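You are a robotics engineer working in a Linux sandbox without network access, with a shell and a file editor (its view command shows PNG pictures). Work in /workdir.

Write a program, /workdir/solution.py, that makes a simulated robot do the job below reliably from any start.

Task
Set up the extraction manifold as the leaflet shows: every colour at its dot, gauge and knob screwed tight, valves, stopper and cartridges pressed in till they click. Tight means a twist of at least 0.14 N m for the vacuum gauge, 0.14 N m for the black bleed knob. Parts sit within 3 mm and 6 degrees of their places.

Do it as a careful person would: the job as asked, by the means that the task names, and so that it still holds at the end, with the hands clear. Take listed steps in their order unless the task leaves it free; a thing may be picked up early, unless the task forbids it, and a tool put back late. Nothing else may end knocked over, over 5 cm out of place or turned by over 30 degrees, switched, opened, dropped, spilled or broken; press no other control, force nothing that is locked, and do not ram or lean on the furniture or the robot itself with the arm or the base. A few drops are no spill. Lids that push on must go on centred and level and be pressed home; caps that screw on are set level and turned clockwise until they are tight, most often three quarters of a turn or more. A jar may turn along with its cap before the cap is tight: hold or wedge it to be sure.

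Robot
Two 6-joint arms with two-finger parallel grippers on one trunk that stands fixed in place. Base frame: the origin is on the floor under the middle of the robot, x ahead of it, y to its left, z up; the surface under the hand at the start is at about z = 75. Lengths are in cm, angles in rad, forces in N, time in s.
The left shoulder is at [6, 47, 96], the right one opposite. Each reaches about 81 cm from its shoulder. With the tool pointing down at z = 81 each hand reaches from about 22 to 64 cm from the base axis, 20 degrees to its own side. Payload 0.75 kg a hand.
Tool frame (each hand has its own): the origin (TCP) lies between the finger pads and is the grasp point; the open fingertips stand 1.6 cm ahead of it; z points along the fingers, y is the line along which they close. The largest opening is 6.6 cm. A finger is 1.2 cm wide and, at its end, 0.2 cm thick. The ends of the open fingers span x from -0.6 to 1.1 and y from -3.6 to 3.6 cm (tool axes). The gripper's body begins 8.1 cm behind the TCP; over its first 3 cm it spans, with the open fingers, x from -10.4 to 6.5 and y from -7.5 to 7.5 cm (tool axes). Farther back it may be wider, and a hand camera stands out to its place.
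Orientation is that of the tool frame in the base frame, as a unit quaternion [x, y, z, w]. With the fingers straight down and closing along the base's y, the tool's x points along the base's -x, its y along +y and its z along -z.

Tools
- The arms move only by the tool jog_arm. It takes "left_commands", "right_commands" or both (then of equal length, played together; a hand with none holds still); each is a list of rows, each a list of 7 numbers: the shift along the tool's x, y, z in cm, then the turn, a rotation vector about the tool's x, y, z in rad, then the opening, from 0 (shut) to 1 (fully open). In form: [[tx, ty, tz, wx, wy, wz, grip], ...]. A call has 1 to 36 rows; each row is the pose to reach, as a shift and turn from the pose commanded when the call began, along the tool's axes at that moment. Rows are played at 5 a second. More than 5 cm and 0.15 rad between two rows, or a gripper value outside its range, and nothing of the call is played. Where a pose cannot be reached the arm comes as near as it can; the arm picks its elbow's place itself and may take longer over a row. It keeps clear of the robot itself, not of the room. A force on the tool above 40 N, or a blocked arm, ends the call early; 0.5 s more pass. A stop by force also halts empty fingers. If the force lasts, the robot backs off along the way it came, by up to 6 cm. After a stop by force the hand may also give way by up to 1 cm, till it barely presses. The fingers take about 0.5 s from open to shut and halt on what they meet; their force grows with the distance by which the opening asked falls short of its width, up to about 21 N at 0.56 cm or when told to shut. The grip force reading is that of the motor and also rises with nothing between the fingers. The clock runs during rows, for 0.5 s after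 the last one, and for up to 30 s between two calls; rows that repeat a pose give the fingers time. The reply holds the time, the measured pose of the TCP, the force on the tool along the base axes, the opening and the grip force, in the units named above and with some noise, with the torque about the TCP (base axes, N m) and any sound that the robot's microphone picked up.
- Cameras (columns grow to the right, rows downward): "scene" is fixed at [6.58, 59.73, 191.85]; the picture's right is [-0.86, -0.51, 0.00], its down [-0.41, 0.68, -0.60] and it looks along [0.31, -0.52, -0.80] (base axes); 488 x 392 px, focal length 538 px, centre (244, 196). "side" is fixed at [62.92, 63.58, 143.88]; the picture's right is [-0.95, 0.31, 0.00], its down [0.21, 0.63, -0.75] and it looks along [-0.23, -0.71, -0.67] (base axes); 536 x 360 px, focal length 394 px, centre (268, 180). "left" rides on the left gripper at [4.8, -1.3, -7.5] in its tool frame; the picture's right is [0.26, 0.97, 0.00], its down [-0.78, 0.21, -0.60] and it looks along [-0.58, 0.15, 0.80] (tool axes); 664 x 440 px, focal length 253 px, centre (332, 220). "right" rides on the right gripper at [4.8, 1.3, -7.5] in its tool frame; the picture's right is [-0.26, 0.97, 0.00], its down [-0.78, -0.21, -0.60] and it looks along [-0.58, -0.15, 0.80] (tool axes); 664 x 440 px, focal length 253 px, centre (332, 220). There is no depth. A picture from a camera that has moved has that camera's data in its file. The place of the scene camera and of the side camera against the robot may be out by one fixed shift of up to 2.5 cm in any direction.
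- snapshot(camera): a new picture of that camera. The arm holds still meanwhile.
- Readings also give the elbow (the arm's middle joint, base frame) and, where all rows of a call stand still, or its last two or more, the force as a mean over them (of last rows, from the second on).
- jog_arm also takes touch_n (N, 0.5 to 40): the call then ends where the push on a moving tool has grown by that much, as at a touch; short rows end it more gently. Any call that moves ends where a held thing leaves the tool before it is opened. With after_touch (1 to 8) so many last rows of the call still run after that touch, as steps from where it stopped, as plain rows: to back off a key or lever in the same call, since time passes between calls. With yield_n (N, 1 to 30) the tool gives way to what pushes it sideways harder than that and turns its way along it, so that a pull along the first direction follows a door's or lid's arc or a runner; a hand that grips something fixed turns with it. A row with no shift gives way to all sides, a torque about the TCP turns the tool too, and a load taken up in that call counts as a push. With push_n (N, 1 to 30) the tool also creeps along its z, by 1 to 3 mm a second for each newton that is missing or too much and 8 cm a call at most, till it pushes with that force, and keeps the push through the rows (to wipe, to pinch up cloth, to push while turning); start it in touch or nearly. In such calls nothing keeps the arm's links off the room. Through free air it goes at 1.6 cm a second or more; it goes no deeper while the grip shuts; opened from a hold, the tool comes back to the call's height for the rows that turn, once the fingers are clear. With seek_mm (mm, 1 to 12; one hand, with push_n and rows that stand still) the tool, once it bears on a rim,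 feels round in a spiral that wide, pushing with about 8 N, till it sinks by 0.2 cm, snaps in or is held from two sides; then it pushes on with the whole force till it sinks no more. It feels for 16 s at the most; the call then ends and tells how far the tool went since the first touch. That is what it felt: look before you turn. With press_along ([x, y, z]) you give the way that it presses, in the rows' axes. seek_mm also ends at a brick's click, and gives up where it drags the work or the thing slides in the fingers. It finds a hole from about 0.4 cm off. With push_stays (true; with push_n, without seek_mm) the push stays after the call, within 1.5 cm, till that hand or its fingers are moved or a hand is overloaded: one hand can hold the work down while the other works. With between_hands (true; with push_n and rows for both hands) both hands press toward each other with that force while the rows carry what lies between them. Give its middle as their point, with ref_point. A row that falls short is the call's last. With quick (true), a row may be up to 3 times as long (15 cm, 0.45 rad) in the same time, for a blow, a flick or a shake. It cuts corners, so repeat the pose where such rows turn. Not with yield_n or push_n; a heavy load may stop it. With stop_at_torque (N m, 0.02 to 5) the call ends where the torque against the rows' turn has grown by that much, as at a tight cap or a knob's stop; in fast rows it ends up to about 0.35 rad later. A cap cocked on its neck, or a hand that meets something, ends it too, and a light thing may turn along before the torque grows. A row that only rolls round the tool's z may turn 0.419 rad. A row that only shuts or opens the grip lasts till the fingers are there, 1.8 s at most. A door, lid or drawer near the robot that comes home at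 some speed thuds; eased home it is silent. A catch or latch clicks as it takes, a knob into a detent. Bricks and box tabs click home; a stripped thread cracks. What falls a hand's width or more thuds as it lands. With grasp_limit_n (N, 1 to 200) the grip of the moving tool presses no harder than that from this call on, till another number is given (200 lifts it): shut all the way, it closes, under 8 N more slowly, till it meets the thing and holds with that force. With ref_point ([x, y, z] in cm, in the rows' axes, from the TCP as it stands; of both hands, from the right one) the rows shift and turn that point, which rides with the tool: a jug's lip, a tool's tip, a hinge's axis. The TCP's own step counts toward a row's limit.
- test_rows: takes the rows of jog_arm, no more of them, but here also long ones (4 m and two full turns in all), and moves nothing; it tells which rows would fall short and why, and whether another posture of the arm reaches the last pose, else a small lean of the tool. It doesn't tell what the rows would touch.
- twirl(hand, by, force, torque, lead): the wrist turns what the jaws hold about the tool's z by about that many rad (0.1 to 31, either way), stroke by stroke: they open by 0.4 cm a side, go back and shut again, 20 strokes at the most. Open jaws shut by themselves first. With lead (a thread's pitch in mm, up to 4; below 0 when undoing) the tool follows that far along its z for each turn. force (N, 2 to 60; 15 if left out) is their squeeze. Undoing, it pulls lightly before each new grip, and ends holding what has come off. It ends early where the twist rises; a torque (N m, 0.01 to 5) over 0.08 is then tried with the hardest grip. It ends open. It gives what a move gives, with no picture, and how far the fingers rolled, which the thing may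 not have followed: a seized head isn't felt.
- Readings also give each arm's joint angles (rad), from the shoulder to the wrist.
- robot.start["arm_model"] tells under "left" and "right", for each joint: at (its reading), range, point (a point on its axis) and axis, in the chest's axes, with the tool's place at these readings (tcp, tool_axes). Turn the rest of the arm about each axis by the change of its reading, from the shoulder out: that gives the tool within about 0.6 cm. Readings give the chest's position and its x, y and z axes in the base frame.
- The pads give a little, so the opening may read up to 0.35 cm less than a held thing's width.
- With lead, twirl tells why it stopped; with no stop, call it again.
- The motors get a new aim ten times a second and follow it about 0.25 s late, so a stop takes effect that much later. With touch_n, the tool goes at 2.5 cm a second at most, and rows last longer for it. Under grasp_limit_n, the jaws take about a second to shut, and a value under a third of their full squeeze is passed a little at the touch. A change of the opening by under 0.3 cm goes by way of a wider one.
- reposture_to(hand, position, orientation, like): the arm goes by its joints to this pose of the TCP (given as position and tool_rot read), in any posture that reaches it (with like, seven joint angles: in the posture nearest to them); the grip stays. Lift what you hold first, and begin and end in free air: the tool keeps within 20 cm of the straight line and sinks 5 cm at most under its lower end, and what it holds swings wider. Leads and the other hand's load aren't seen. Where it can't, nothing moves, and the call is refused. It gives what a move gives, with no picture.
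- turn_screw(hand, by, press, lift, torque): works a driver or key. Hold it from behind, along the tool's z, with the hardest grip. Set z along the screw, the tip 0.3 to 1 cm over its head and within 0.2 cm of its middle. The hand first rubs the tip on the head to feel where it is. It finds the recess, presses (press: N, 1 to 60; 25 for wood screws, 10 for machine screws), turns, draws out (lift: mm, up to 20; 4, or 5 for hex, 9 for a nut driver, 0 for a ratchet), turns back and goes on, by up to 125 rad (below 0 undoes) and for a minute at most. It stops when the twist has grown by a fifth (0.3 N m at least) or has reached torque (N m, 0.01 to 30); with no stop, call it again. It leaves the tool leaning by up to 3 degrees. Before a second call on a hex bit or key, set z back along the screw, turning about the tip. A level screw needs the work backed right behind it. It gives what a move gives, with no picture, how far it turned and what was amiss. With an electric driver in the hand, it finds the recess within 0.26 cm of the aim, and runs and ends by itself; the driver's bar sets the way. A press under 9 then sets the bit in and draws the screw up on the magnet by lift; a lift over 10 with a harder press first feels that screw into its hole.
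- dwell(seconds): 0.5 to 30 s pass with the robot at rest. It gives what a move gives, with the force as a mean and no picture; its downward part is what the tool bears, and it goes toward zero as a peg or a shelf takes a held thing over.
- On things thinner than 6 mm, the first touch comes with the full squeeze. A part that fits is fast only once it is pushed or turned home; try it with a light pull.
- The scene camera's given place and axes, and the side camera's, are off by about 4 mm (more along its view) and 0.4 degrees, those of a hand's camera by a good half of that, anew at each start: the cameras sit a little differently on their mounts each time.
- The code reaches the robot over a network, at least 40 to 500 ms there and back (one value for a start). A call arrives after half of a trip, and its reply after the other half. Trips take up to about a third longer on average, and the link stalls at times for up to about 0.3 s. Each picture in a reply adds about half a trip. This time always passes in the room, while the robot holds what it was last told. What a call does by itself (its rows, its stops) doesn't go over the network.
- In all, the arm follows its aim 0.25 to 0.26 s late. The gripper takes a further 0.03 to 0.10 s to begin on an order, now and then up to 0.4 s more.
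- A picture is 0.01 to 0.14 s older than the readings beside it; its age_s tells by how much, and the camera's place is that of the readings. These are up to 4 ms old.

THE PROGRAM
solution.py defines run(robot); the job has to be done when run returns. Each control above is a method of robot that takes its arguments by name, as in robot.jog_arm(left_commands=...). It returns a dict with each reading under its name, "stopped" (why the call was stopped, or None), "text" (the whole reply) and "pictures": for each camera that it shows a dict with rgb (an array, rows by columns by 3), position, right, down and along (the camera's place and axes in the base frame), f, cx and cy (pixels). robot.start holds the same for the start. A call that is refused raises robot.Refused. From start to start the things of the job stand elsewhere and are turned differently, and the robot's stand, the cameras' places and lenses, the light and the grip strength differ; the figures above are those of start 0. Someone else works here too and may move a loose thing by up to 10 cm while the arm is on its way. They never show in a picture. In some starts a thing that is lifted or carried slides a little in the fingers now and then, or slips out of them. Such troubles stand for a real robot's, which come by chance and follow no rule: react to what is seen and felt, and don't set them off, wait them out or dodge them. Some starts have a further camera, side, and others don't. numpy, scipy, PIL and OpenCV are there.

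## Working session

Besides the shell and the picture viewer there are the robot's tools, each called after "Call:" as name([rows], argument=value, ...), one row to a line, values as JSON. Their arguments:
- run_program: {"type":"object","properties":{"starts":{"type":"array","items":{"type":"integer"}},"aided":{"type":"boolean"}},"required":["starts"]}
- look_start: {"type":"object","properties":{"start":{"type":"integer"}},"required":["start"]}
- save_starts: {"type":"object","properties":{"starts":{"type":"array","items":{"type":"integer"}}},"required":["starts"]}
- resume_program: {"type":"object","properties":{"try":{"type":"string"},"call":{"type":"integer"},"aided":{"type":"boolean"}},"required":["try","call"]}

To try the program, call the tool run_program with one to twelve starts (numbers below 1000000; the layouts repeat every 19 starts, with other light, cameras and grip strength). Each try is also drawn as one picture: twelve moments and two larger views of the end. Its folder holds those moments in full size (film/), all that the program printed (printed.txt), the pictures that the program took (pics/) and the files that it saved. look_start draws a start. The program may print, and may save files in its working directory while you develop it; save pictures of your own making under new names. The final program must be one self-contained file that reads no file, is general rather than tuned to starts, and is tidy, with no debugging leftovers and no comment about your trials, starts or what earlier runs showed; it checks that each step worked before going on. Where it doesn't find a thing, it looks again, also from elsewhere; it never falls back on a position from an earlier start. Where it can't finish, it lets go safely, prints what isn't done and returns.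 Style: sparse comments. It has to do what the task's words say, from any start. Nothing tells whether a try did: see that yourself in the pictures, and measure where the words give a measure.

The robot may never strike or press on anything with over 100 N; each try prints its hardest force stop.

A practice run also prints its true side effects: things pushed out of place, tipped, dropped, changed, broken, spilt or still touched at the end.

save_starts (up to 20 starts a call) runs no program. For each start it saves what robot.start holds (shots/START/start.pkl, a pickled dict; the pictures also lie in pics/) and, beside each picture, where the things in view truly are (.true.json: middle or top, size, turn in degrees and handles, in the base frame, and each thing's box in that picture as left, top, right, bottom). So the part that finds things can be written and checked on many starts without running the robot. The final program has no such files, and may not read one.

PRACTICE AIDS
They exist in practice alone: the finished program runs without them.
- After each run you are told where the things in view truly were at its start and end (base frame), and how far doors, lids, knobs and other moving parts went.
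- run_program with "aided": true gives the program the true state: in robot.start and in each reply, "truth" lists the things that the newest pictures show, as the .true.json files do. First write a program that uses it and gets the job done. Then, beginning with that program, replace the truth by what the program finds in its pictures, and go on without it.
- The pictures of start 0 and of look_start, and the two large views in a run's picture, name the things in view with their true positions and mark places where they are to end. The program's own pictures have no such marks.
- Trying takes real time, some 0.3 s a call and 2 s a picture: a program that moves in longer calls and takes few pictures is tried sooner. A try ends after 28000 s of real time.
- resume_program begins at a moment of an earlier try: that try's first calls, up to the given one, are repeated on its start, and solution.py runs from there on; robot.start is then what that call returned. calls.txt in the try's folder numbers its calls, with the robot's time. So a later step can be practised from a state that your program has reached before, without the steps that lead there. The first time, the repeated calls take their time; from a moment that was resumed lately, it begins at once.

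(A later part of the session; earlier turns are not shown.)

```bash
cd /workdir/runs; awk -F/ '$1<=112' 038_start154/notes.txt | cut -c1-150; echo; awk -F/ '$1>=462 && $1<=505' 038_start152/notes.txt | cut -c1-150
```

```text
0/0 ## 0 finding the things
4/1 look left ['lid+', 'rac-', 'val-', 'car-', 'tub+', 'sta+', 'cha-'] [63.39  2.16 -1.59] [56.54 19.23  0.05]
6/2 look left ['lid+', 'rac-', 'val-', 'car-', 'tub+', 'sta+', 'cha-'] [63.68  1.16 -1.64] [57.37 18.46  0.02]
8/3 look left ['lid+', 'rac-', 'val-', 'car-', 'tub+', 'sta+', 'cha-'] [63.5   1.2  -1.64] [57.36 18.52  0.01]
10/4 look left ['lid+', 'rac-', 'val+', 'car-', 'tub+', 'sta+', 'cha+'] [63.34  1.27 -1.64] [ 58.22 -43.35  -3.13]
13/5 look right ['lid-', 'rac-', 'val+', 'car-', 'tub-', 'sta-', 'cha-'] [ 57.38 -43.67  -3.14]
16/6 look right ['lid+', 'rac-', 'val+', 'car+', 'tub+', 'sta-', 'cha+'] [63.11  1.21 -1.64] [ 57.67 -43.24  -3.14]
18/7 look right ['lid-', 'rac-', 'val+', 'car+', 'tub-', 'sta+', 'cha+'] [ 57.51 -43.22  -3.14] [ 57.53 -50.79   3.14]
20/8 look right ['lid+', 'rac-', 'val+', 'car-', 'tub+', 'sta+', 'cha+'] [62.99  1.32 -1.65] [ 57.47 -43.22  -3.14]
22/9 look right ['rac-']
24/10 look right ['rac-']
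26/11 look right ['rac-']
28/12 look right ['rac-']
31/13 look left ['rac-']
33/14 look left ['rac-']
35/15 look left ['rac-']
37/16 look left ['rac-']
37/16 TROUBLE finding the things the rack is not to be seen 
41/17 look left ['lid+', 'rac-', 'val-', 'car-', 'tub+', 'sta+', 'cha-'] [62.97  1.21 -1.65] [56.98 18.6   0.  ]
43/18 look left ['lid+', 'rac-', 'val+', 'car+', 'tub+', 'sta+', 'cha+'] [63.    1.11 -1.65] [ 57.47 -43.29  -3.14]
45/19 look left ['lid+', 'rac-', 'val-', 'car-', 'tub+', 'sta+', 'cha+'] [62.97  1.15 -1.65] [57.   18.53 -0.  ]
47/20 look left ['lid+', 'rac-', 'val+', 'car+', 'tub+', 'sta+', 'cha+'] [62.94  1.16 -1.65] [ 57.47 -43.3   -3.14]
50/21 look right ['lid-', 'rac-', 'val+', 'car+', 'tub-', 'sta-', 'cha-'] [ 57.48 -43.28  -3.14] [ 57.51 -50.86   3.14]
53/22 look right ['lid+', 'rac-', 'val+', 'car+', 'tub+', 'sta-', 'cha+'] [63.01  1.17 -1.65] [ 57.45 -43.28  -3.14]
55/23 look right ['lid-', 'rac-', 'val+', 'car+', 'tub-', 'sta+', 'cha+'] [ 57.45 -43.27  -3.14] [ 57.48 -50.85   3.14]
57/24 look right ['lid+', 'rac-', 'val+', 'car-', 'tub+', 'sta+', 'cha+'] [63.01  1.31 -1.66] [ 57.47 -43.26  -3.14]
59/25 look right ['rac-']
61/26 look right ['rac-']
63/27 look right ['rac-']
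65/28 look right ['rac-']
68/29 look left ['rac-']
70/30 look left ['rac-']
72/31 look left ['rac-']
74/32 look left ['rac-']
74/32 TROUBLE finding the things the rack is not to be seen 
78/33 look left ['lid+', 'rac-', 'val-', 'car-', 'tub+', 'sta+', 'cha-'] [62.97  1.18 -1.65] [57.02 18.57 -0.  ]
80/34 look left ['lid+', 'rac-', 'val+', 'car+', 'tub+', 'sta+', 'cha+'] [63.02  1.14 -1.65] [ 57.47 -43.28  -3.14]
82/35 look left ['lid+', 'rac-', 'val-', 'car-', 'tub+', 'sta+', 'cha+'] [62.98  1.19 -1.65] [57.02 18.56 -0.  ]
84/36 look left ['lid+', 'rac-', 'val+', 'car+', 'tub+', 'sta+', 'cha+'] [62.93  1.23 -1.65] [ 57.47 -43.28  -3.14]
87/37 look right ['lid-', 'rac+', 'val+', 'car+', 'tub-', 'sta-', 'cha-'] [ 66.65 -23.76  -1.58] [ 57.5  -43.26  -3.14]
90/38 look right ['lid+', 'rac+', 'val+', 'car+', 'tub+', 'sta-', 'cha+'] [63.    1.26 -1.65] [ 66.73 -23.87  -1.59]
92/39 look right ['lid-', 'rac+', 'val+', 'car+', 'tub-', 'sta+', 'cha+'] [ 66.63 -23.82  -1.58] [ 57.48 -43.24  -3.14]
94/40 look right ['lid+', 'rac+', 'val+', 'car-', 'tub+', 'sta+', 'cha+'] [63.    1.35 -1.65] [ 66.61 -23.78  -1.58]
96/41 look right ['val-', 'car+', 'tub-', 'sta-'] [ 57.57 -50.76   3.14]
98/42 look right ['val+', 'car+', 'tub-', 'sta-'] [ 57.54 -43.18  -3.14] [ 57.58 -50.75   3.14]
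100/43 look right ['val+', 'car+', 'tub-', 'sta-'] [ 57.54 -43.18  -3.14] [ 57.58 -50.74   3.14]
102/44 look right ['val+', 'car-', 'tub+', 'sta+'] [ 57.54 -43.17  -3.14] [57.04 18.68 -0.  ]
102/44 mount [-0.17 -0.15 -0.17] [0.05 0.12 0.13]
105/45 look left ['val-', 'car-', 'tub+', 'sta+'] [57.01 18.72  0.  ] [49.49 10.67  0.  ]
107/46 look left ['val+', 'car+', 'tub+', 'sta+'] [ 57.54 -43.15  -3.14] [ 57.58 -50.71   3.14]
109/47 look left ['val-', 'car-', 'tub+', 'sta+'] [57.01 18.7   0.  ] [49.5  10.66  0.  ]
111/48 look left ['val-', 'car-', 'tub+', 'sta+'] [56.98 18.72  0.  ] [49.47 10.68  0.  ]
111/48 mount [ 0.02 -0.21 -0.24] [0.05 0.11 0.12]
111/48 == checkpoint 111 finding the things t=207.2
111/48 ## 1 finding the knob

463/113 resync [ 0.02  0.01  0.05  0.   -0.   -0.  ]
466/114 look right ['rac+', 'cha-'] [25.73 -2.23  1.46]
468/115 look right ['cha-']
468/115 in hand 0 0.79 134 [ 0.02  0.23  0.02 -0.    0.    0.  ]
470/116 look right ['cha-']
470/116 in hand 0 0.79 133 [ 0.03 -0.03  0.03  0.    0.   -0.  ]
471/116 miss [ 0.04 -0.08  0.23] [-0.01  0.   -0.  ]
472/116 entered [-0.01  0.02 -0.61]
473/116 down [-0.    0.03 -0.65] 2.75
478/117 look right ['cha-']
478/117 seat lid 0.94 93 [0.58 0.58 0.25 0.25] [-0.05 -0.12]
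480/118 look right ['cha+'] [26.07 -2.29  1.45]
480/118 seat lid 0.88 94 [0.62 0.61 0.14 0.13] [-0.52  0.  ]
482/119 look right ['cha-']
482/119 seat lid 0.88 104 [0.07 0.06 0.13 0.11] [-0.23  0.1 ]
484/120 look right ['lid+', 'rac-', 'cha-'] [25.79 -2.2   1.48]
486/121 look right ['cha-']
486/121 seat lid 0.93 89 [0.6  0.6  0.23 0.23] [-0.3  -0.13]
488/122 look right ['cha+'] [26.16 -2.28  1.45]
488/122 seat lid 0.87 93 [0.62 0.62 0.14 0.14] [-0.57  0.01]
490/123 look right ['cha-']
490/123 seat lid 0.88 103 [0.08 0.06 0.11 0.1 ] [-0.32  0.07]
492/124 look right ['lid+', 'rac-', 'cha-'] [25.8  -2.2   1.48]
492/124 TROUBLE setting the lid on the lid is not seated 
494/125 look right ['cha-']
494/125 seat lid 0.94 90 [0.58 0.58 0.19 0.19] [-0.36 -0.15]
496/126 look right ['cha+'] [26.19 -2.31  1.45]
496/126 seat lid 0.89 96 [0.62 0.61 0.16 0.15] [-0.55  0.01]
498/127 look right ['cha-']
498/127 seat lid 0.88 103 [0.08 0.06 0.11 0.1 ] [-0.35  0.1 ]
500/128 look right ['lid+', 'rac-', 'cha-'] [25.81 -2.22  1.48]
502/129 look right ['cha-']
502/129 seat lid 0.95 92 [0.07 0.05 0.09 0.07] [-0.35  0.11]
503/130 look right ['lid+'] [25.84 -2.21  1.47]
503/130 == checkpoint 503 setting the lid on t=767.4
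503/130 ## 11 pressing the stopper in
503/130 pick stopper 0.6 0.07 0.27 1.2
```

```bash
cd /workdir/dev; ls; wc -l p*.py; cat p6_job.py
```

```text
a1.py
a2.py
a3.py
a4.py
a5.py
ba.py
base0.py
crop.py
dbg.py
e1.py
e10.py
e11.py
e2.py
e3.py
e4.py
e5.py
e6.py
e7.py
e8.py
e9.py
ed.py
kin.py
lay.py
lg.py
mk.sh
mkfinal.sh
models0.py
mos.py
nt.sh
p1_motion.py
p2_vision.py
p3_models.py
p4_world.py
p5_room.py
p6_job.py
p7_run.py
score.py
t1.py
t10.py
t11.py
t12.py
t13.py
t14.py
t15.py
t16.py
t17.py
t18.py
t19.py
t2.py
t20.py
t21.py
t22.py
t23.py
t24.py
t25.py
t26.py
t27.py
t28.py
t29.py
t3.py
t30.py
t31.py
t32.py
t33.py
t34.py
t4.py
t5.py
t6.py
t7.py
t8.py
t9.py
tune.py
unused.py
vlib.py
  354 p1_motion.py
  307 p2_vision.py
  130 p3_models.py
  238 p4_world.py
  140 p5_room.py
  798 p6_job.py
   10 p7_run.py
 1977 total


# ---------------------------------------------------------------- the job

SCREW_PLACE, FILL_PLACE = np.array([26.5, 12., np.pi / 2]), np.array([26.5, -2.5, np.pi / 2])
VIEWS = {"left": [(52, 17, 0.4), (55, 20, -1.4), (62, 4, -0.5), (40, -8, -1.)],
         "right": [(57, -38, -0.6), (57, -40, 1.4), (58, -18, 0.6), (40, -12, 1.)]}
# How the lid lies when one side of its plug rides on the chamber's rim.
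ON_THE_RIM = [frame([0.6 * u, 0.6 * v, PLUG / 2], spin([v * PLUG / 9.4, -u * PLUG / 22, 0]))
              for u, v in ((1, 0), (-1, 0), (0, 1), (0, -1))]
SEAT_SPREAD = np.diag(np.square([0.4, 0.4, 0.15, 0.012, 0.012, 0.02]))


def view(target, facing, distance, tilt=0.55):
    """The tool pose from which the hand camera has the target in the free part of its picture."""
    T = tool([0, 0, 0], facing, tilt - 0.33)
    return shifted(T, target - distance * (np.sin(tilt) * flat(facing) - np.cos(tilt) * UP) - at(T, [4.8, 0, -7.5]))


def upright(T, hold, tip):
    """The tool pose near T in which a held part stands upright with its lower end at `tip`."""
    axis = np.cross(T[:3, :3] @ hold[:3, 2], UP)
    R = spin(axis / np.sinc(np.arcsin(np.linalg.norm(axis)) / np.pi)) @ T[:3, :3]
    return frame(tip - R @ hold[:3, 3], R)


def holding(part, P, facing, lean):
    """The tool pose that has a part standing at P between its pads."""
    return pinch(at(P, [0, 0, part.grasp]), facing, lean, 0.05 if part.kind in PORTS else 0.27)


class Hands:
    """Looking, travelling, gripping and dragging."""

    def __init__(self, robot):
        self.link = Link(robot)
        self.left, self.right = self.arms = [Arm(self.link, name) for name in ("left", "right")]
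        self.world = World(self.link, self.arms)
        self.drags, self.shot, self.taken_at, self.taken_level = 0, None, None, 0.

    def rest_pose(self, arm):
        side = np.sign(arm.shoulder[1])
        return tool([30, 42 * side, 104], -0.2 * side)

    def use(self, arm):
        for other in self.arms:
            if other is not arm and np.linalg.norm(other.pose[:3, 3] - self.rest_pose(other)[:3, 3]) > 4:
                self.travel(other, self.rest_pose(other))

    def within_reach(self, arm, T):
        for _ in range(30):
            if arm.solve(T, 0., 0.5) is not None:
                return T
            T = shifted(T, -0.7 * flat(arm.bearing(at(T, [0, 0, -HAND]))))
        raise Trouble(f"the {arm.name} arm cannot get near {np.round(T[:3, 3], 1)}")

    def outline(self, arm):
        points = hand_points(min(arm.read("opening"), FULL_OPEN))
        return points if arm.load is None else np.vstack([points, at(arm.hold, shell(arm.load.blocks))])

    def clear(self, arm, T):
        """T, or a pose near it that is within reach and over all that stands there."""
        ground = Ground(self.world, 1.2)
        for _ in range(2):
            T = self.within_reach(arm, shifted(T, max(ground.depth(at(T, self.outline(arm))).max() + 1.5, 0) * UP))
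        return T

    def travel(self, arm, T, step=4.):
        """Rises, crosses over all that stands in the way, and sinks to T."""
        if arm.unsure:
            self.go(arm, self.clear(arm, arm.pose))
            before = arm.pose  #D
            arm.reposture(arm.command)
            note('resync', nudge(before, arm.pose, before[:3, 3]))  #D
        start, end = arm.joints, arm.solve(T)
        if end is None:
            raise Trouble(f"the {arm.name} arm cannot reach {np.round(T[:3, 3], 1)}")
        ground, points = Ground(self.world, 1.2), self.outline(arm)
        n = int(np.abs((end - start) * [55, 35, 35, 20, 20, 12]).max() / 2) + 2
        poses = [arm.skew(q) @ arm.forward(q) for q in np.linspace(start, end, n)]
        for _ in range(2):
            need = np.array([P[2, 3] + max(ground.depth(at(P, points)).max() + 1.5, 0) for P in poses])
            need = np.max([need, np.r_[need[1:], 0], np.r_[0, need[:-1]]], 0)
            need = np.minimum(np.maximum.accumulate(need), np.maximum.accumulate(need[::-1])[::-1])
            poses = [self.within_reach(arm, shifted(P, (z - P[2, 3]) * UP)) for P, z in zip(poses, need)]
        poses = poses[:-1:2] + poses[-1:]
        ends = [self.within_reach(arm, shifted(P, t * (Q[2, 3] - P[2, 3]) * UP))
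                for P, Q in ((arm.pose, poses[0]), (T, poses[-1])) for t in (0.5, 0.75)]
        rising = ends[:2] if poses[0][2, 3] - arm.pose[2, 3] > 6 else []
        sinking = ends[:1:-1] if poses[-1][2, 3] - T[2, 3] > 6 else []
        self.go(arm, *rising, *poses, *sinking, T, step=step)

    def go(self, arm, *poses, step=3.):
        self.check(arm, arm.move(*poses, step=step))

    def check(self, arm, stopped):
        load = arm.load
        if load is not None and (arm.read("opening") < 0.3 or "left the tool" in str(stopped)):
            arm.load = None
            if isinstance(load, Part):
                load.rest(None, arm.pose @ arm.hold)
            else:
                load.level = 0.
                self.world.put(load, arm.pose @ arm.hold, 2., 0.2)
            checkpoint(self, 'dropped ' + load.name)  #D
            raise Trouble(f"the {load.name} slipped out of the fingers")
        if stopped:
            raise Trouble(f"the {arm.name} arm was stopped: {stopped}")

    def look(self, arm, *things):
        """Takes a picture and updates the things from it. Returns those that it showed."""
        self.shot = self.world.snap(arm)
        seen = [thing for thing in things if self.world.sight(arm, self.shot, thing)]
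        note('look', arm.name, [t.name[:3] + ('+' if t in seen else '-') for t in things], *[self.world.x[self.world.index[t]] for t in seen[:2]])  #D
        return seen

    def look_at(self, arm, target, facing, distance, *things):
        self.use(arm)
        self.travel(arm, self.clear(arm, view(np.array(target, float), facing, distance)), 4.5)
        return self.look(arm, *things)

    def nearer_arm(self, point):
        return min(self.arms, key=lambda arm: np.linalg.norm(arm.shoulder[:2] - point[:2]))

    def find(self, thing):
        """Looks for a thing where it was, then from all round."""
        world, group = self.world, self.world.joined(thing)
        if thing.known:
            p = at(world.pose(thing), [0, 0, 3])
            arm = self.nearer_arm(p)
            for turn, distance in ((0, 34), (0.6, 40), (-0.6, 30)):
                if self.look_at(arm, p, arm.bearing(p) + turn, distance, *group):
                    return
        for x, y in [(x, y) for y in (-15, -35, 8, 28) for x in (38, 58)]:
            arm = self.nearer_arm(np.array([x, y]))
            if self.look_at(arm, [x, y, world.bench + 2], arm.bearing([x, y]) * 0.6, 38, *group):
                return
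        raise Trouble(f"the {thing.name} is not to be seen")

    def survey(self):
        world = self.world
        for arm in self.arms:
            arm.reposture(arm.solve(self.rest_pose(arm)))
        for arm in self.arms:
            for x, y, facing in VIEWS[arm.name]:
                self.look_at(arm, [x, y, world.bench + 2], facing, 38, *world.things)
        for thing in world.things:
            if not thing.known:
                self.find(thing)
        for arm, holder in ((self.right, world.valves), (self.left, world.tubes)):
            self.use(arm)
            p = at(world.pose(holder), [0, 0, 24]) - [8, 0, 0]
            for turn in (-2., -0.7, 0.7, 2.):
                self.travel(arm, self.within_reach(arm, tool(p, arm.bearing(p) + turn)))
                self.look(arm, *(thing for thing in world.things if not thing.loose))
            note('mount', arm.errors[21:24], np.sqrt(np.diag(world.P))[world.index[arm][21:24]])  #D

    def close_in(self, arm, thing, aim, heights, part=None):
        """Comes down on the pose that `aim` gives, looking at the thing from a far and a near height."""
        first, bias = aim(), np.zeros(3)
        far, near = -heights[0] * first[:3, 2], heights[1] * unit(UP - first[:3, 2])

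        def seen_from(move, offset):
            move(arm, self.within_reach(arm, shifted(aim(), offset)))
            seen = self.look(arm, thing)
            if part is not None:
                self.world.locate(arm, self.shot, part)
            if gap(first, aim()) > 2.5:
                raise Trouble(f"the {thing.name} has moved")
            return seen

        if not (seen_from(self.travel, far) and seen_from(self.go, near)):
            self.find(thing)
            self.use(arm)
            seen_from(self.travel, far)
            seen_from(self.go, near)
        for _ in range(3):
            self.go(arm, shifted(aim(), bias), step=1.5)
            off = (arm.pose - aim())[:3, 3]
            note('at', off)  #D
            if np.linalg.norm(off * [1, 1, 0.7]) < 0.4:
                return
            bias -= 0.7 * off * (off[2] < 0.4)
            seen_from(self.go, near)
        self.go(arm, shifted(aim(), bias), step=1.5)

    def close(self, arm, width):
        before, opening = arm.read("opening"), arm.jaws(width + 0.25, 0)
        arm.unsure = True
        note('close', width, opening, arm.read('grip_force'))  #D
        if not width - 0.55 < opening < width + 0.3:
            arm.jaws(before)
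            raise Trouble(f"the {arm.name} fingers closed to {opening} cm instead of {width}")

    def take_hold(self, thing, grip):
        arm = grip.arm
        self.use(arm)
        arm.jaws(grip.opening)
        self.close_in(arm, thing, lambda: self.world.pose(thing) @ grip.T, (9, 3.5))
        self.close(arm, grip.width)

    def drag(self, thing, grips, wish, shortfall, enough):
        world = self.world
        for _ in range(8):
            if shortfall(world.x[world.index[thing]]) <= enough:
                return
            self.drags += 1
            grip, way = plan_drag(world, thing, grips, wish, shortfall, self.drags)
            note('drag', thing.name, grip.arm.name, grip.T[:3, 3], grip.facing, grip.lean, grip.motion, way[0], way[-1], plan_drag.best[0], len(plan_drag.best[3]))  #D
            arm, first = grip.arm, world.pose(thing)
            self.take_hold(thing, grip)
            error = world.pose(thing)[:3, 3] - first[:3, 3]
            poses = [frame([x, y, world.bench + 0.1] + error * (1 - k / len(way)), rot_z(yaw))
                     for k, (x, y, yaw) in enumerate(way)]
            try:
                self.go(arm, *[T @ grip.T for T in poses], step=1.2)
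            finally:
                arm.relax()
                note('dragged', arm.pose[:3, 3] - (poses[-1] @ grip.T)[:3, 3], arm.read('opening'))  #D
                world.put(thing, arm.pose @ inv(grip.T), 0.7, 0.06)
                arm.jaws(grip.opening)
            self.travel(arm, self.within_reach(arm, shifted(arm.pose, 9 * UP)))
            if not self.look(arm, thing):
                self.find(thing)
        raise Trouble(f"the {thing.name} does not follow the hand")

    def best_hold(self, arm, part, P, lean, rise, ground):
        """The cost and facing of the best way to hold a part that stands at P."""
        points, out = hand_points(part.width + 0.9), []
        for facing in arm.bearing(P[:3, 3]) + np.linspace(-1.5, 1.5, 31):
            T = holding(part, P, facing, lean)
            wrist = at(T, [0, 0, -HAND]) - arm.shoulder
            far, roll = np.linalg.norm(wrist + rise * UP), abs(wrap(facing - heading(wrist)))
            touching = [np.sqrt((g.depth(at(T, points)) > -0.1).sum()) for g in ground]
            beyond = far > WRIST_REACH or (lean > 0 and roll > 1.2)
            out.append((1e3 * beyond + roll + 10 * touching[0] + touching[1], facing))
        return min(out)

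    def pick(self, arm, part, goal, headroom):
        """Grips a part and draws it out of its holder. Returns a tool pose that would hold it at the goal."""
        world = self.world
        self.use(arm)
        rise = 0 if part.home is world.lid else part.home.mouth - part.home.seat + 0.9
        ground, options = [Ground(world, margin, part) for margin in (0.2, 0.7)], []
        for lean in np.arange(0, 0.75, 0.07):
            taking, here = self.best_hold(arm, part, world.where(part), lean, rise, ground)
            setting, there = self.best_hold(arm, part, goal, lean, headroom, ground)
            options.append((taking + setting + 8 * lean, lean, here, there))
        cost, lean, here, there = min(options)
        note('pick', part.name, round(cost, 1), lean, round(here, 2), round(there, 2))  #D
        if cost > 1e3:
            raise Trouble(f"the {part.name} is out of reach")
        arm.jaws(part.width + 1.3)
        self.close_in(arm, part.home, lambda: holding(part, world.where(part), here, lean), (10, 3.2), part)
        self.close(arm, part.width)
        part.rest(None, world.where(part))
        self.lift(arm, part, part.place, rise)
        return holding(part, goal, there, lean)

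    def lift(self, arm, load, P, rise):
        hold = inv(arm.pose) @ P
        aside = at(hold, [0, 0, load.grasp])[1]
        arm.load, arm.hold, self.taken_at = load, shifted(hold, [0, -aside, 0]), arm.pose
        if rise:
            self.rise(arm, rise)
        self.review(arm)

    def review(self, arm, *things):
        """Looks at how the load sits in the fingers."""
        self.look(arm, *things)
        self.world.in_hand(arm, self.shot)

    def part_aim(self, arm, thing, mouth, T):
        return lambda height: upright(T, arm.hold, at(self.world.pose(thing), mouth) + height * UP)

    def thing_aim(self, arm, level):
        return lambda height: self.world.pose(self.world.chamber) @ frame((level + height) * UP) @ inv(arm.hold)

    def offset(self, arm, aim):
        """How far the lower end of the load is from the mouth that it is aimed at."""
        return (arm.pose @ arm.hold)[:3, 3] - (aim(0) @ arm.hold)[:3, 3]

    def bring(self, arm, thing, aim, heights):
        """Carries the load over its place and lowers it, looking from each height but the last."""
        if np.linalg.norm(self.offset(arm, aim)[:2]) > 1.5:
            self.travel(arm, self.within_reach(arm, aim(heights[0])))
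        else:
            self.go(arm, self.within_reach(arm, aim(heights[0])), step=1.)
        for k, height in enumerate(heights[1:]):
            before = aim(0)
            self.review(arm, thing)
            if thing.astray:
                self.find(thing)
< truncated lines 377-581 >
...st has long been well above tight."""
        arm.jaws(0)
        twists = []
        while arm.command[5] < ROLL_LIMIT:
            self.check(arm, arm.roll(arm.command[5] + 0.02))
            twists.append(arm.twist)
            at_end = len(twists) > 1 and twists[-1] > 0.42 and sum(twists[-2:]) > 0.75
            if at_end or (len(twists) >= 30 and np.mean(twists[-30:]) > 0.21):
                note('tighten', arm.read('grip_force'), np.array(twists))  #D
                return True
            if len(twists) > 8 and np.mean(twists[-6:]) < 0.1:
                break
        note('not tight', np.array(twists))  #D
        return False

    def fetch(self, thing, drags, lifts):
        """Drags the rack or the lid until a hand can lift it and set it on the chamber, and lifts it."""
        world = self.world
        self.find(world.chamber)
        if not thing.level:
            self.move_chamber(FILL_PLACE)
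        self.find(thing)
        goal = world.x[world.index[world.chamber]]
        lifts = [g for g in lifts if g.strain(goal, world.bench + RIM + 1)[0] == 0]
        if not lifts:
            raise Trouble("the chamber is out of reach")

        def shortfalls(states):
            ground, level = Ground(world, 1., thing), world.bench + thing.level - 0.1
            return np.array([g.strain(states, world.bench + 7)[0] +
                             np.sqrt((ground.depth(carried(states, g.points, level)) > 0).sum(-1)) for g in lifts])

        if not thing.level:
            self.drag(thing, drags, goal + [17, 0, 0], lambda states: shortfalls(states).min(0), 0.8)
        state = world.x[world.index[thing]]
        awkward = [g.strain(state, world.bench)[1] + 2 * g.strain(goal, world.bench + RIM)[1] for g in lifts]
        grip = lifts[np.argmin(10 * shortfalls(state) + awkward)]
        note('lift', thing.name, grip.arm.name, grip.facing, shortfalls(state), np.array(awkward))  #D
        arm, p = grip.arm, at(world.pose(world.chamber), [0, 0, 6])
        self.look_at(arm, p, arm.bearing(p), 28, world.chamber)
        self.take_hold(thing, grip)
        thing.known, self.taken_level = False, thing.level
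        P, thing.tilt = world.pose(thing), np.eye(4)
        self.lift(arm, thing, P, 2.5)
        checkpoint(self, thing.name + ' held')  #D
        for aside in (11, 15, 8):
            self.travel(arm, self.clear(arm, shifted(self.thing_aim(arm, RIM)(1.5), [aside, 0, 0])))
            if self.look(arm, *world.joined(world.chamber)):
                break
        return arm

    def check_seat(self, thing):
        """Whether the rack or the lid lies level and at its full depth. Notes its tilt where it does not."""
        world = self.world
        p = at(world.pose(world.chamber), [0, 0, thing.level + 3])
        arm, corners = self.nearer_arm(p), [[x, y, 0] for x in (-9, 9) for y in (-4, 4)]
        starts, heights = [np.eye(4)] + ON_THE_RIM * (thing is world.lid), []
        for turn in (0.4, -0.4, 0.9):
            self.look_at(arm, p, arm.bearing(p) + turn, 28, world.chamber)
            thing.tilt = np.eye(4)
            T, C, others = world.pose(thing), arm.camera(self.shot.T), world.scenery(thing)
            fit = best_fit(Fit(self.shot, C, thing.solids, T @ S, SEAT_SPREAD, at(T, [0, 0, 2]), others) for S in starts)
            raised = at(fit.T, corners)[:, 2] - world.bench - thing.level
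            note('seat', thing.name, round(fit.share, 2), round(fit.count), raised, fit.T[:2, 3] - world.pose(world.chamber)[:2, 3])  #D
            if fit.share > 0.55 and fit.count > 30:
                world.put(thing, fit.T, 0.2, 0.02)
                heights.append(raised.max())
                if np.mean(heights) < 0.35:
                    self.look(arm, thing)
                    thing.doubtful = False
                    return True
                thing.tilt = inv(world.pose(thing)) @ fit.T
        return False

    def settled(self, thing, level):
        """Whether the rack or the lid, last let go over the chamber, has come to lie in its place."""
        world = self.world
        if np.linalg.norm((world.pose(thing) - world.pose(world.chamber))[:2, 3]) > 3:
            return False
        thing.level, thing.tilt = level, np.eye(4)
        world.put(thing, world.pose(world.chamber), 0.2, 0.02)
        for _ in range(2):
            if self.check_seat(thing):
                return True
            self.find(thing)
        return False

    def dip(self, arm, aim):
        """Starts the rack in with one corner first, and levels it along the walls."""
        world = self.world
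        side = np.sign(at(inv(world.pose(world.chamber)), arm.shoulder)) * [1, 1, 0]
        corner = side * [10.5, 4.1, 0]

        def pose(roll, pitch, inward, depth):
            T = frame(corner - inward * side + (RIM - depth) * UP, spin([-side[1] * roll, side[0] * pitch, 0]))
            return world.pose(world.chamber) @ T @ frame(-corner) @ inv(arm.hold)

        for _ in range(3):
            self.travel(arm, self.within_reach(arm, aim(3.5)), 2.)
            self.review(arm)
            self.go(arm, pose(0.22, 0.08, 0.45, -0.9), pose(0.22, 0.08, 0.45, 0.85), pose(0.22, 0.08, -0.3, 0.9),
                    pose(0.22, 0, -0.3, 1.), pose(0.1, 0, -0.3, 1.1), pose(0, 0, -0.1, 1.3), aim(-1.5), step=0.4)
            self.review(arm)
            note('dipped', self.offset(arm, aim), (arm.pose @ arm.hold)[:2, 2], arm.read('opening'))  #D
            if at(arm.pose @ arm.hold, shell(world.rack.body[:1]))[:, 2].max() < world.bench + RIM - 0.4:
                return
        raise Trouble("the rack does not go in")

    def set_rack(self):
        world, rack, chamber = self.world, self.world.rack, self.world.chamber
        drags = [Grip(arm, [end * 10.1, 0, 7.3], side * np.pi / 2, lean, 0.4, 2.4)
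                 for arm, end, side, lean in itertools.product(self.arms, (1, -1), (1, -1), (0, 0.3, 0.55))]
        lifts = [Grip(arm, [0, 0, RACK_TOP + 0.2], facing, 0, 3.9, 5.4) for arm in self.arms for facing in (0, np.pi)]
        if self.settled(rack, FLOOR):
            return
        arm = self.fetch(rack, drags, lifts)
        aim = self.thing_aim(arm, RIM)
        self.dip(arm, aim)
        # Any deeper, and the backs of the fingers wedge between the walls.
        self.go(arm, aim(FLOOR - RIM + 1.4), step=1.)
        note('down', self.offset(arm, aim), arm.read('opening'))  #D
        if self.offset(arm, aim)[2] > FLOOR - RIM + 2.6:
            raise Trouble("the rack sticks in the chamber")
        self.let_go(arm, 4.35)
        note('open', arm.read('opening'))  #D
        world.put(rack, world.pose(chamber))
        self.rise(arm, 8)
        if not self.settled(rack, FLOOR):
            raise Trouble("the rack is not seated")

    def set_tube(self, colour):
        world, arm, rack = self.world, self.left, self.world.rack
        if not rack.level:
            raise Impasse("the rack is not in the chamber")
        part, seat = world.parts[f"{colour} tube"], frame([DOTS[colour], 0, TUBE_SEAT])
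        self.recover(part, rack, seat[:3, 3])
        T = self.pick(arm, part, world.pose(rack) @ seat, RIM - FLOOR + 0.5)
        aim = self.part_aim(arm, rack, [DOTS[colour], 0, RACK_TOP], T)
        self.enter(arm, rack, aim, 5.5, 1.5)
        self.go(arm, aim(TUBE_SEAT + 0.1 - RACK_TOP), step=0.8)
        note('down', self.offset(arm, aim))  #D
        self.let_go(arm, part.width + 0.9)
        part.rest(rack, seat)
        self.rise(arm, 5)
        if self.inspect(arm, part)[2] > 0.5:
            raise Trouble(f"the {part.name} stands too high")

    def set_lid(self):
        world, lid, chamber = self.world, self.world.lid, self.world.chamber
        drags = [Grip(arm, [end * 8, 0, SOCKET_TOP + 0.15], facing, lean, 1.22, 2.2) for arm, end, facing, lean in
                 itertools.product(self.arms, (1, -1), np.arange(12) * np.pi / 6, (0, 0.3, 0.55, 0.78))]
        lifts = [Grip(arm, [0, 0, 2.55], facing, 0, 2.9, 4.6) for arm in self.arms for facing in (0, np.pi)]
        if len(world.rack.parts) < len(COLOURS):
            raise Impasse("not all the tubes are in the chamber")
        if self.settled(lid, RIM - PLUG):
            return
        arm = self.fetch(lid, drags, lifts)
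        aim = self.thing_aim(arm, RIM)
        self.enter(arm, chamber, aim, 2.5, PLUG + 0.15)
        self.check(arm, arm.lean_on(6))
        note('down', self.offset(arm, aim), arm.read('opening'))  #D
        self.let_go(arm, 4.6)
        world.put(lid, world.pose(chamber))
        self.rise(arm, 5)
        if not self.settled(lid, RIM - PLUG):
            raise Trouble("the lid is not seated")

    def reseat_lid(self):
        """Slides a lid that has come to ride on the rim downhill, by its stopper or a valve, until it drops in."""
        world, lid = self.world, self.world.lid
        if not lid.parts:
            return self.set_lid()
        for _ in range(4):
            if self.check_seat(lid):
                return
            self.find(lid)
            if lid.tilt[2, 2] < 1:
                part = min(lid.parts, key=lambda part: part.length)
                arm, seat = self.nearer_arm(world.where(part)[:3, 3]), part.place
                downhill = flat(heading(world.pose(lid)[:2, 2]))
                self.pick(arm, part, world.where(part), 0)
                try:
                    T = shifted(arm.pose, (world.bench + lid.level + seat[2, 3] - (arm.pose @ arm.hold)[2, 3]) * UP)
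                    self.check(arm, arm.press(arm.pose, 2, [shifted(T, 0.9 * downhill)], 0.2))
                    arm.relax()
                    self.check(arm, arm.lean_on(8, 0.1))
                finally:
                    self.let_go(arm, part.width + 1.1)
                    part.rest(lid, seat)
                self.rise(arm, 4)
                lid.tilt = np.eye(4)
                world.put(lid, shifted(world.pose(lid), 0.5 * downhill), 0.5, 0.03)
        raise Trouble("the lid is not seated")

    def click_in(self, arm, aim):
        """Presses harder and harder, short of what would make the part slide in the fingers."""
        clicks = self.link.clicks
        self.go(arm, aim(min(self.offset(arm, aim)[2], -0.5)), step=0.3)
        note('entered', self.offset(arm, aim))  #D
        for force, sink in ((5, 0.2), (2.5, 0.1), (3, 0), (3, 0)):
            if self.link.clicks == clicks and np.linalg.norm(self.offset(arm, aim)[:2]) < 0.35:
                self.check(arm, arm.lean_on(force, sink))

    def popped(self):
        return self.link.clicks < sum(part.clicked for part in self.world.parts.values())

    def plug(self, part):
        world, arm, lid = self.world, self.right, self.world.lid
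        name, mouth = part.name, np.array([DOTS[part.colour or "black"], 0, SOCKET_TOP])
        if not lid.level:
            raise Impasse("the lid is not on the chamber")
        if lid.doubtful:
            self.reseat_lid()
        if part.kind == "cartridge":
            valve = world.parts[f"{part.colour} valve"]
            if valve.home is not lid:
                raise Impasse(f"the {valve.name} is missing")
            mouth[2] += valve.length - TIP
        self.recover(part, lid, mouth - TIP * UP)
        inside, clicks = part.home is lid, self.link.clicks
        aim = self.part_aim(arm, lid, mouth, self.pick(arm, part, world.pose(lid) @ frame(mouth), 3))
        # A part that has gone in is never drawn out again, since the lid would come up with it.
        for first in (4, 2.5, 2.5, 2.5, 2.5):
            if not inside:
                self.bring(arm, lid, aim, (first, 1.3, 0.3))
                if np.linalg.norm(self.offset(arm, aim)[:2]) > 0.2:
                    continue
            if not part.clicked or self.popped():
                self.click_in(arm, aim)
                arm.relax()
            part.clicked |= self.link.clicks > clicks
            note('clicked' if part.clicked else 'no click', self.offset(arm, aim))  #D
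            if part.clicked:
                inside = True
                break
            self.review(arm, lid)
            inside = inside or self.offset(arm, aim)[2] < -0.15
        if not inside:
            raise Trouble(f"the {name} does not go in")
        for _ in range(2):
            straight = aim(self.offset(arm, aim)[2])
            if np.linalg.norm((arm.pose - straight)[:2, 3]) > 0.13:
                self.go(arm, straight)
                note('straightened', self.offset(arm, aim))  #D
        self.let_go(arm, part.width + 1.1)
        part.rest(lid, frame(mouth - TIP * UP))
        self.rise(arm, 4)
        off = self.inspect(arm, part)
        if not part.clicked:
            raise Trouble(f"the {name} has not clicked")
        if np.linalg.norm(off[:2]) > 0.22:
            raise Trouble(f"the {name} leans")
        part.place = frame(mouth - TIP * UP)

    def look_over(self):
        """Makes sure that the last parts have left the lid and the earlier ones as they were."""
        arm, lid = self.right, self.world.lid
        if not lid.level:
            raise Impasse("the lid is not on the chamber")
        self.reseat_lid()
        self.use(arm)
        for part in [part for part in lid.parts if part.kind != "valve"]:
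            if self.popped() or (part.kind == "cartridge" and np.linalg.norm(self.inspect(arm, part)[:2]) > 0.27):
                self.plug(part)
        if self.popped():
            raise Trouble("a part has come loose")

    def far_first(self, arm, colours):
        T = self.world.pose(self.world.chamber)
        return sorted(colours, key=lambda colour: -np.linalg.norm(at(T, [DOTS[colour], 0, 0]) - arm.shoulder))

    def steps(self):
        parts = self.world.parts
        yield "finding the knob", self.find_knob
        for name in PORTS:
            yield f"screwing the {name} on", self.screw, name
        yield "setting the rack in", self.set_rack
        for colour in self.far_first(self.left, COLOURS):
            yield f"setting the {colour} tube in", self.set_tube, colour
        yield "setting the lid on", self.set_lid
        names = ["stopper" if colour == "black" else f"{colour} valve" for colour in self.far_first(self.right, DOTS)]
        for name in names + [f"{colour} cartridge" for colour in self.far_first(self.right, COLOURS)]:
            yield f"pressing the {name} in", self.plug, parts[name]
        yield "checking the manifold", self.look_over

    def attempt(self, title, step, *arguments):
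        for _ in range(8):
            try:
                step(*arguments)
                return True
            except Exception as trouble:
                print(f"{title}: {trouble}")
                note('TROUBLE', title, trouble, '' if isinstance(trouble, Trouble) else traceback.format_exc())  #D
                self.clear_hands()
                if isinstance(trouble, Impasse):
                    break
        return False

    def withdraw(self):
        for arm in self.arms:
            self.travel(arm, self.rest_pose(arm))
```

```bash
cd /workdir/dev; sed -n 255,465p p6_job.py; cat p7_run.py
```

```text
        self.close(arm, part.width)
        part.rest(None, world.where(part))
        self.lift(arm, part, part.place, rise)
        return holding(part, goal, there, lean)

    def lift(self, arm, load, P, rise):
        hold = inv(arm.pose) @ P
        aside = at(hold, [0, 0, load.grasp])[1]
        arm.load, arm.hold, self.taken_at = load, shifted(hold, [0, -aside, 0]), arm.pose
        if rise:
            self.rise(arm, rise)
        self.review(arm)

    def review(self, arm, *things):
        """Looks at how the load sits in the fingers."""
        self.look(arm, *things)
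        self.world.in_hand(arm, self.shot)

    def part_aim(self, arm, thing, mouth, T):
        return lambda height: upright(T, arm.hold, at(self.world.pose(thing), mouth) + height * UP)

    def thing_aim(self, arm, level):
        return lambda height: self.world.pose(self.world.chamber) @ frame((level + height) * UP) @ inv(arm.hold)

    def offset(self, arm, aim):
        """How far the lower end of the load is from the mouth that it is aimed at."""
        return (arm.pose @ arm.hold)[:3, 3] - (aim(0) @ arm.hold)[:3, 3]

    def bring(self, arm, thing, aim, heights):
        """Carries the load over its place and lowers it, looking from each height but the last."""
        if np.linalg.norm(self.offset(arm, aim)[:2]) > 1.5:
            self.travel(arm, self.within_reach(arm, aim(heights[0])))
        else:
            self.go(arm, self.within_reach(arm, aim(heights[0])), step=1.)
        for k, height in enumerate(heights[1:]):
            before = aim(0)
            self.review(arm, thing)
            if thing.astray:
                self.find(thing)
                self.use(arm)
            if gap(before, aim(0)) > 0.8 or gap(arm.pose, aim(heights[k])) > 4:
                self.travel(arm, self.within_reach(arm, aim(heights[k])), 1.5)
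                self.review(arm, thing)
            self.go(arm, self.within_reach(arm, aim(height)), step=0.7)
        note('miss', self.offset(arm, aim), unspin((arm.pose @ inv(aim(0)))[:3, :3]))  #D

    def enter(self, arm, thing, aim, first, depth):
        """Starts the load into its opening, feeling round for it where it stands on the edge."""
        for height in (first, 2.5, 2.5):
            self.bring(arm, thing, aim, (height, 1.4, 0.4))
            self.go(arm, aim(-depth), step=0.4)
            note('entered', self.offset(arm, aim))  #D
            if self.offset(arm, aim)[2] > -0.6 * depth:
                ring = [shifted(aim(-depth), 0.35 * flat(a)) for a in np.arange(9) * np.pi / 4]
                self.check(arm, arm.press(aim(-depth), 1, ring + [aim(-depth)]))
                note('felt', self.offset(arm, aim))  #D
            if self.offset(arm, aim)[2] < -0.6 * depth:
                return
        raise Trouble(f"the {arm.load.name} does not go in")

    def let_go(self, arm, width):
        arm.relax()
        arm.jaws(width)
        arm.load = None

    def rise(self, arm, height):
        self.go(arm, self.within_reach(arm, shifted(arm.pose, height * UP)), step=1.5)

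    def inspect(self, arm, part):
        """How far from its seat a part stands that was just let go. It counts as lost where it is not seen."""
        world, thing, seat = self.world, part.home, part.place
        for turn in (None, 0.5, -0.5):
            if turn is None:
                self.look(arm, thing)
            else:
                if thing.astray:
                    self.find(thing)
                p = at(world.where(part), [0, 0, part.grasp])
                self.look_at(arm, p, arm.bearing(p) + turn, 18, thing)
            if world.locate(arm, self.shot, part, 0, 0.08, 0.25, 0.05):
                note('inspect', at(part.place, [0, 0, part.grasp]) - at(seat, [0, 0, part.grasp]))  #D
                return at(part.place, [0, 0, part.grasp]) - at(seat, [0, 0, part.grasp])
        part.rest(None, world.where(part))
        raise Trouble(f"the {part.name} is not in its place")

    def put_back(self, arm, T):
        """Stands the held part in its place in the holder."""
        part = arm.load
        holder, seat = part.slot
        aim = self.part_aim(arm, holder, np.r_[seat[:2], holder.mouth], T)
        self.enter(arm, holder, aim, 4, min(holder.mouth - holder.seat, 1.5))
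        self.go(arm, aim(holder.seat - holder.mouth + 0.1), step=0.7)
        self.let_go(arm, part.width + 1.1)
        part.rest(holder, frame(seat))
        self.rise(arm, 4)

    def recover(self, part, thing, seat):
        """Looks whether a lost part stands where it was to go, or in its holder."""
        world = self.world
        for home, place in ((thing, seat), part.slot) * (part.home is None):
            self.find(home)
            part.rest(home, frame(place))
            p = at(world.where(part), [0, 0, part.grasp])
            arm = self.nearer_arm(p)
            for turn in (0.5, -0.5):
                self.look_at(arm, p, arm.bearing(p) + turn, 20, home)
                if not world.locate(arm, self.shot, part, 0, 0.2, 0.4, 0.05):
                    break
            else:
                return
            part.rest(None, world.where(part))
        if part.home is None:
            raise Impasse(f"the {part.name} is lost")

    def clear_hands(self):
        """After a trouble: puts down what is still held and lifts the hands clear."""
        for arm in self.arms:
            try:
                if arm.load is not None:
                    self.go(arm, self.clear(arm, arm.pose), step=1.)
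                    if isinstance(arm.load, Part):
                        self.put_back(arm, self.taken_at)
                    else:
                        self.travel(arm, self.taken_at)
                        arm.load.level = self.taken_level
                        self.world.put(arm.load, arm.pose @ arm.hold, 0.5, 0.05)
            except Exception as trouble:
                print(f"clearing the {arm.name} hand: {trouble}")
                note('TROUBLE', traceback.format_exc()[-400:])  #D
            try:
                if isinstance(arm.load, Part):
                    arm.load.rest(None, arm.pose @ arm.hold)
                if arm.grip == 0:
                    self.let_go(arm, arm.read("opening") + 1.1)
                if self.clear(arm, arm.pose)[2, 3] > arm.pose[2, 3] + 0.1:
                    self.go(arm, self.clear(arm, arm.pose), step=1.)
            except Exception as trouble:
                print(f"clearing the {arm.name} hand: {trouble}")
                note('TROUBLE', traceback.format_exc()[-400:])  #D


class Job(Hands):
    def move_chamber(self, wish):
        chamber, grips, z = self.world.chamber, [], RIM - 1.3
        for arm, side, flip in itertools.product(self.arms, (1, -1), (0, np.pi)):
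            grips += [Grip(arm, [x, side * 4.59, z], flip, 0, 0.6, 3., "slide") for x in (-6, 0, 6)]
            grips += [Grip(arm, [side * 10.97, 0, z], flip + np.pi / 2, 0, 0.6, 3., motion)
                      for motion in ("slide", (-side * 9.8, 0, 0))]

        def shortfall(states):
            off = states - wish
            distance, turn = np.hypot(off[..., 0], off[..., 1]), np.abs(wrap(2 * off[..., 2]))
            return np.maximum(distance - 0.3, 0) + 15 * np.maximum(turn - 0.3, 0)

        self.drag(chamber, grips, wish, shortfall, 1.8)

    def find_knob(self):
        world, arm = self.world, self.left
        knob = world.parts["knob"] = Part("knob")
        knob.rest(world.stand, frame([-3.5, 0, world.stand.seat]))
        sightings = 0
        for turn in (0.9, -0.9, 0.3, -0.3):
            p = at(world.where(knob), [0, 0, 2])
            self.look_at(arm, p, arm.bearing(p) + turn, 22, world.stand)
            sightings += world.locate(arm, self.shot, knob, 2.)
            if sightings == 2:
                break
        if not sightings:
            knob.rest(None, world.where(knob))

    def start_thread(self, arm, part, stud):
        world, chamber, depth = self.world, self.world.chamber, THREADS[part.kind][0]
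        T = self.pick(arm, part, world.pose(chamber) @ frame(stud), 1.)
        T = frame(T[:3, 3], rot_z(arm.bearing(T[:3, 3]) + 1.1 - heading(-T[:2, 0])) @ T[:3, :3])
        aim = self.part_aim(arm, chamber, stud, T)
        for first in (6, 2.5, 2.5, 2.5, 2.5, 2.5):
            self.bring(arm, chamber, aim, (first, 1.5, 0.3))
            if np.linalg.norm(self.offset(arm, aim)[:2]) > 0.22:
                continue
            self.go(arm, aim(-depth), step=0.3)
            self.check(arm, arm.lean_on(3))
            note('set on', self.offset(arm, aim))  #D
            pivot = at(world.pose(chamber), stud)
            turning = [nudged(aim(-depth), np.r_[0, 0, 0, 0, 0, -a], pivot) for a in np.arange(22) * 0.11]
            arm.relax()
            self.check(arm, arm.press(turning[0], 3, turning[1:]))
            self.review(arm, chamber)
            off = self.offset(arm, aim)
            note('started', off)  #D
            if -depth - 0.35 < off[2] < -0.45 * depth and np.linalg.norm(off[:2]) < 0.5:
                part.rest(chamber, frame(stud - depth * UP))
                return self.let_go(arm, part.width + 1.1)
            arm.relax()
            self.go(arm, *turning[::-1], nudged(turning[0], np.r_[0, 0, 0, 0, 0, 0.4], pivot))
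        raise Trouble(f"the {part.name} does not take its thread")

    def regrip(self, arm, part, stud):
        """Rolls the open hand back and centres it on the part."""
        world = self.world
        if arm.roll(-2.6, stop_at_torque=0.2):
            self.rise(arm, 4)
            arm.roll(-2.6)
        world.loosen(world.chamber, 0.25, 0.02)
        self.look(arm, world.chamber)
        if not world.locate(arm, self.shot, part, 0, 0.2, 0.3):
            self.rise(arm, 4)
            self.inspect(arm, part)
        p = at(world.where(part), [0, 0, part.grasp + 0.05])
        part.place = frame([*stud[:2], part.place[2, 3]])
        T = pinch(p, arm.bearing(p) + 2.6, 0, 0)
        note('stroke', part.place[2, 3] - stud[2], nudge(T, arm.pose, p))  #D


def run(robot):
    job = Job(robot)
    if job.attempt("finding the things", job.survey):
        undone = [title for title, *step in job.steps() if not job.attempt(title, *step)]
    else:
        undone = ["the whole job"]
    job.attempt("drawing the hands back", job.withdraw)
    print("Not done: " + "; ".join(undone) if undone else "The manifold is set up.")
```

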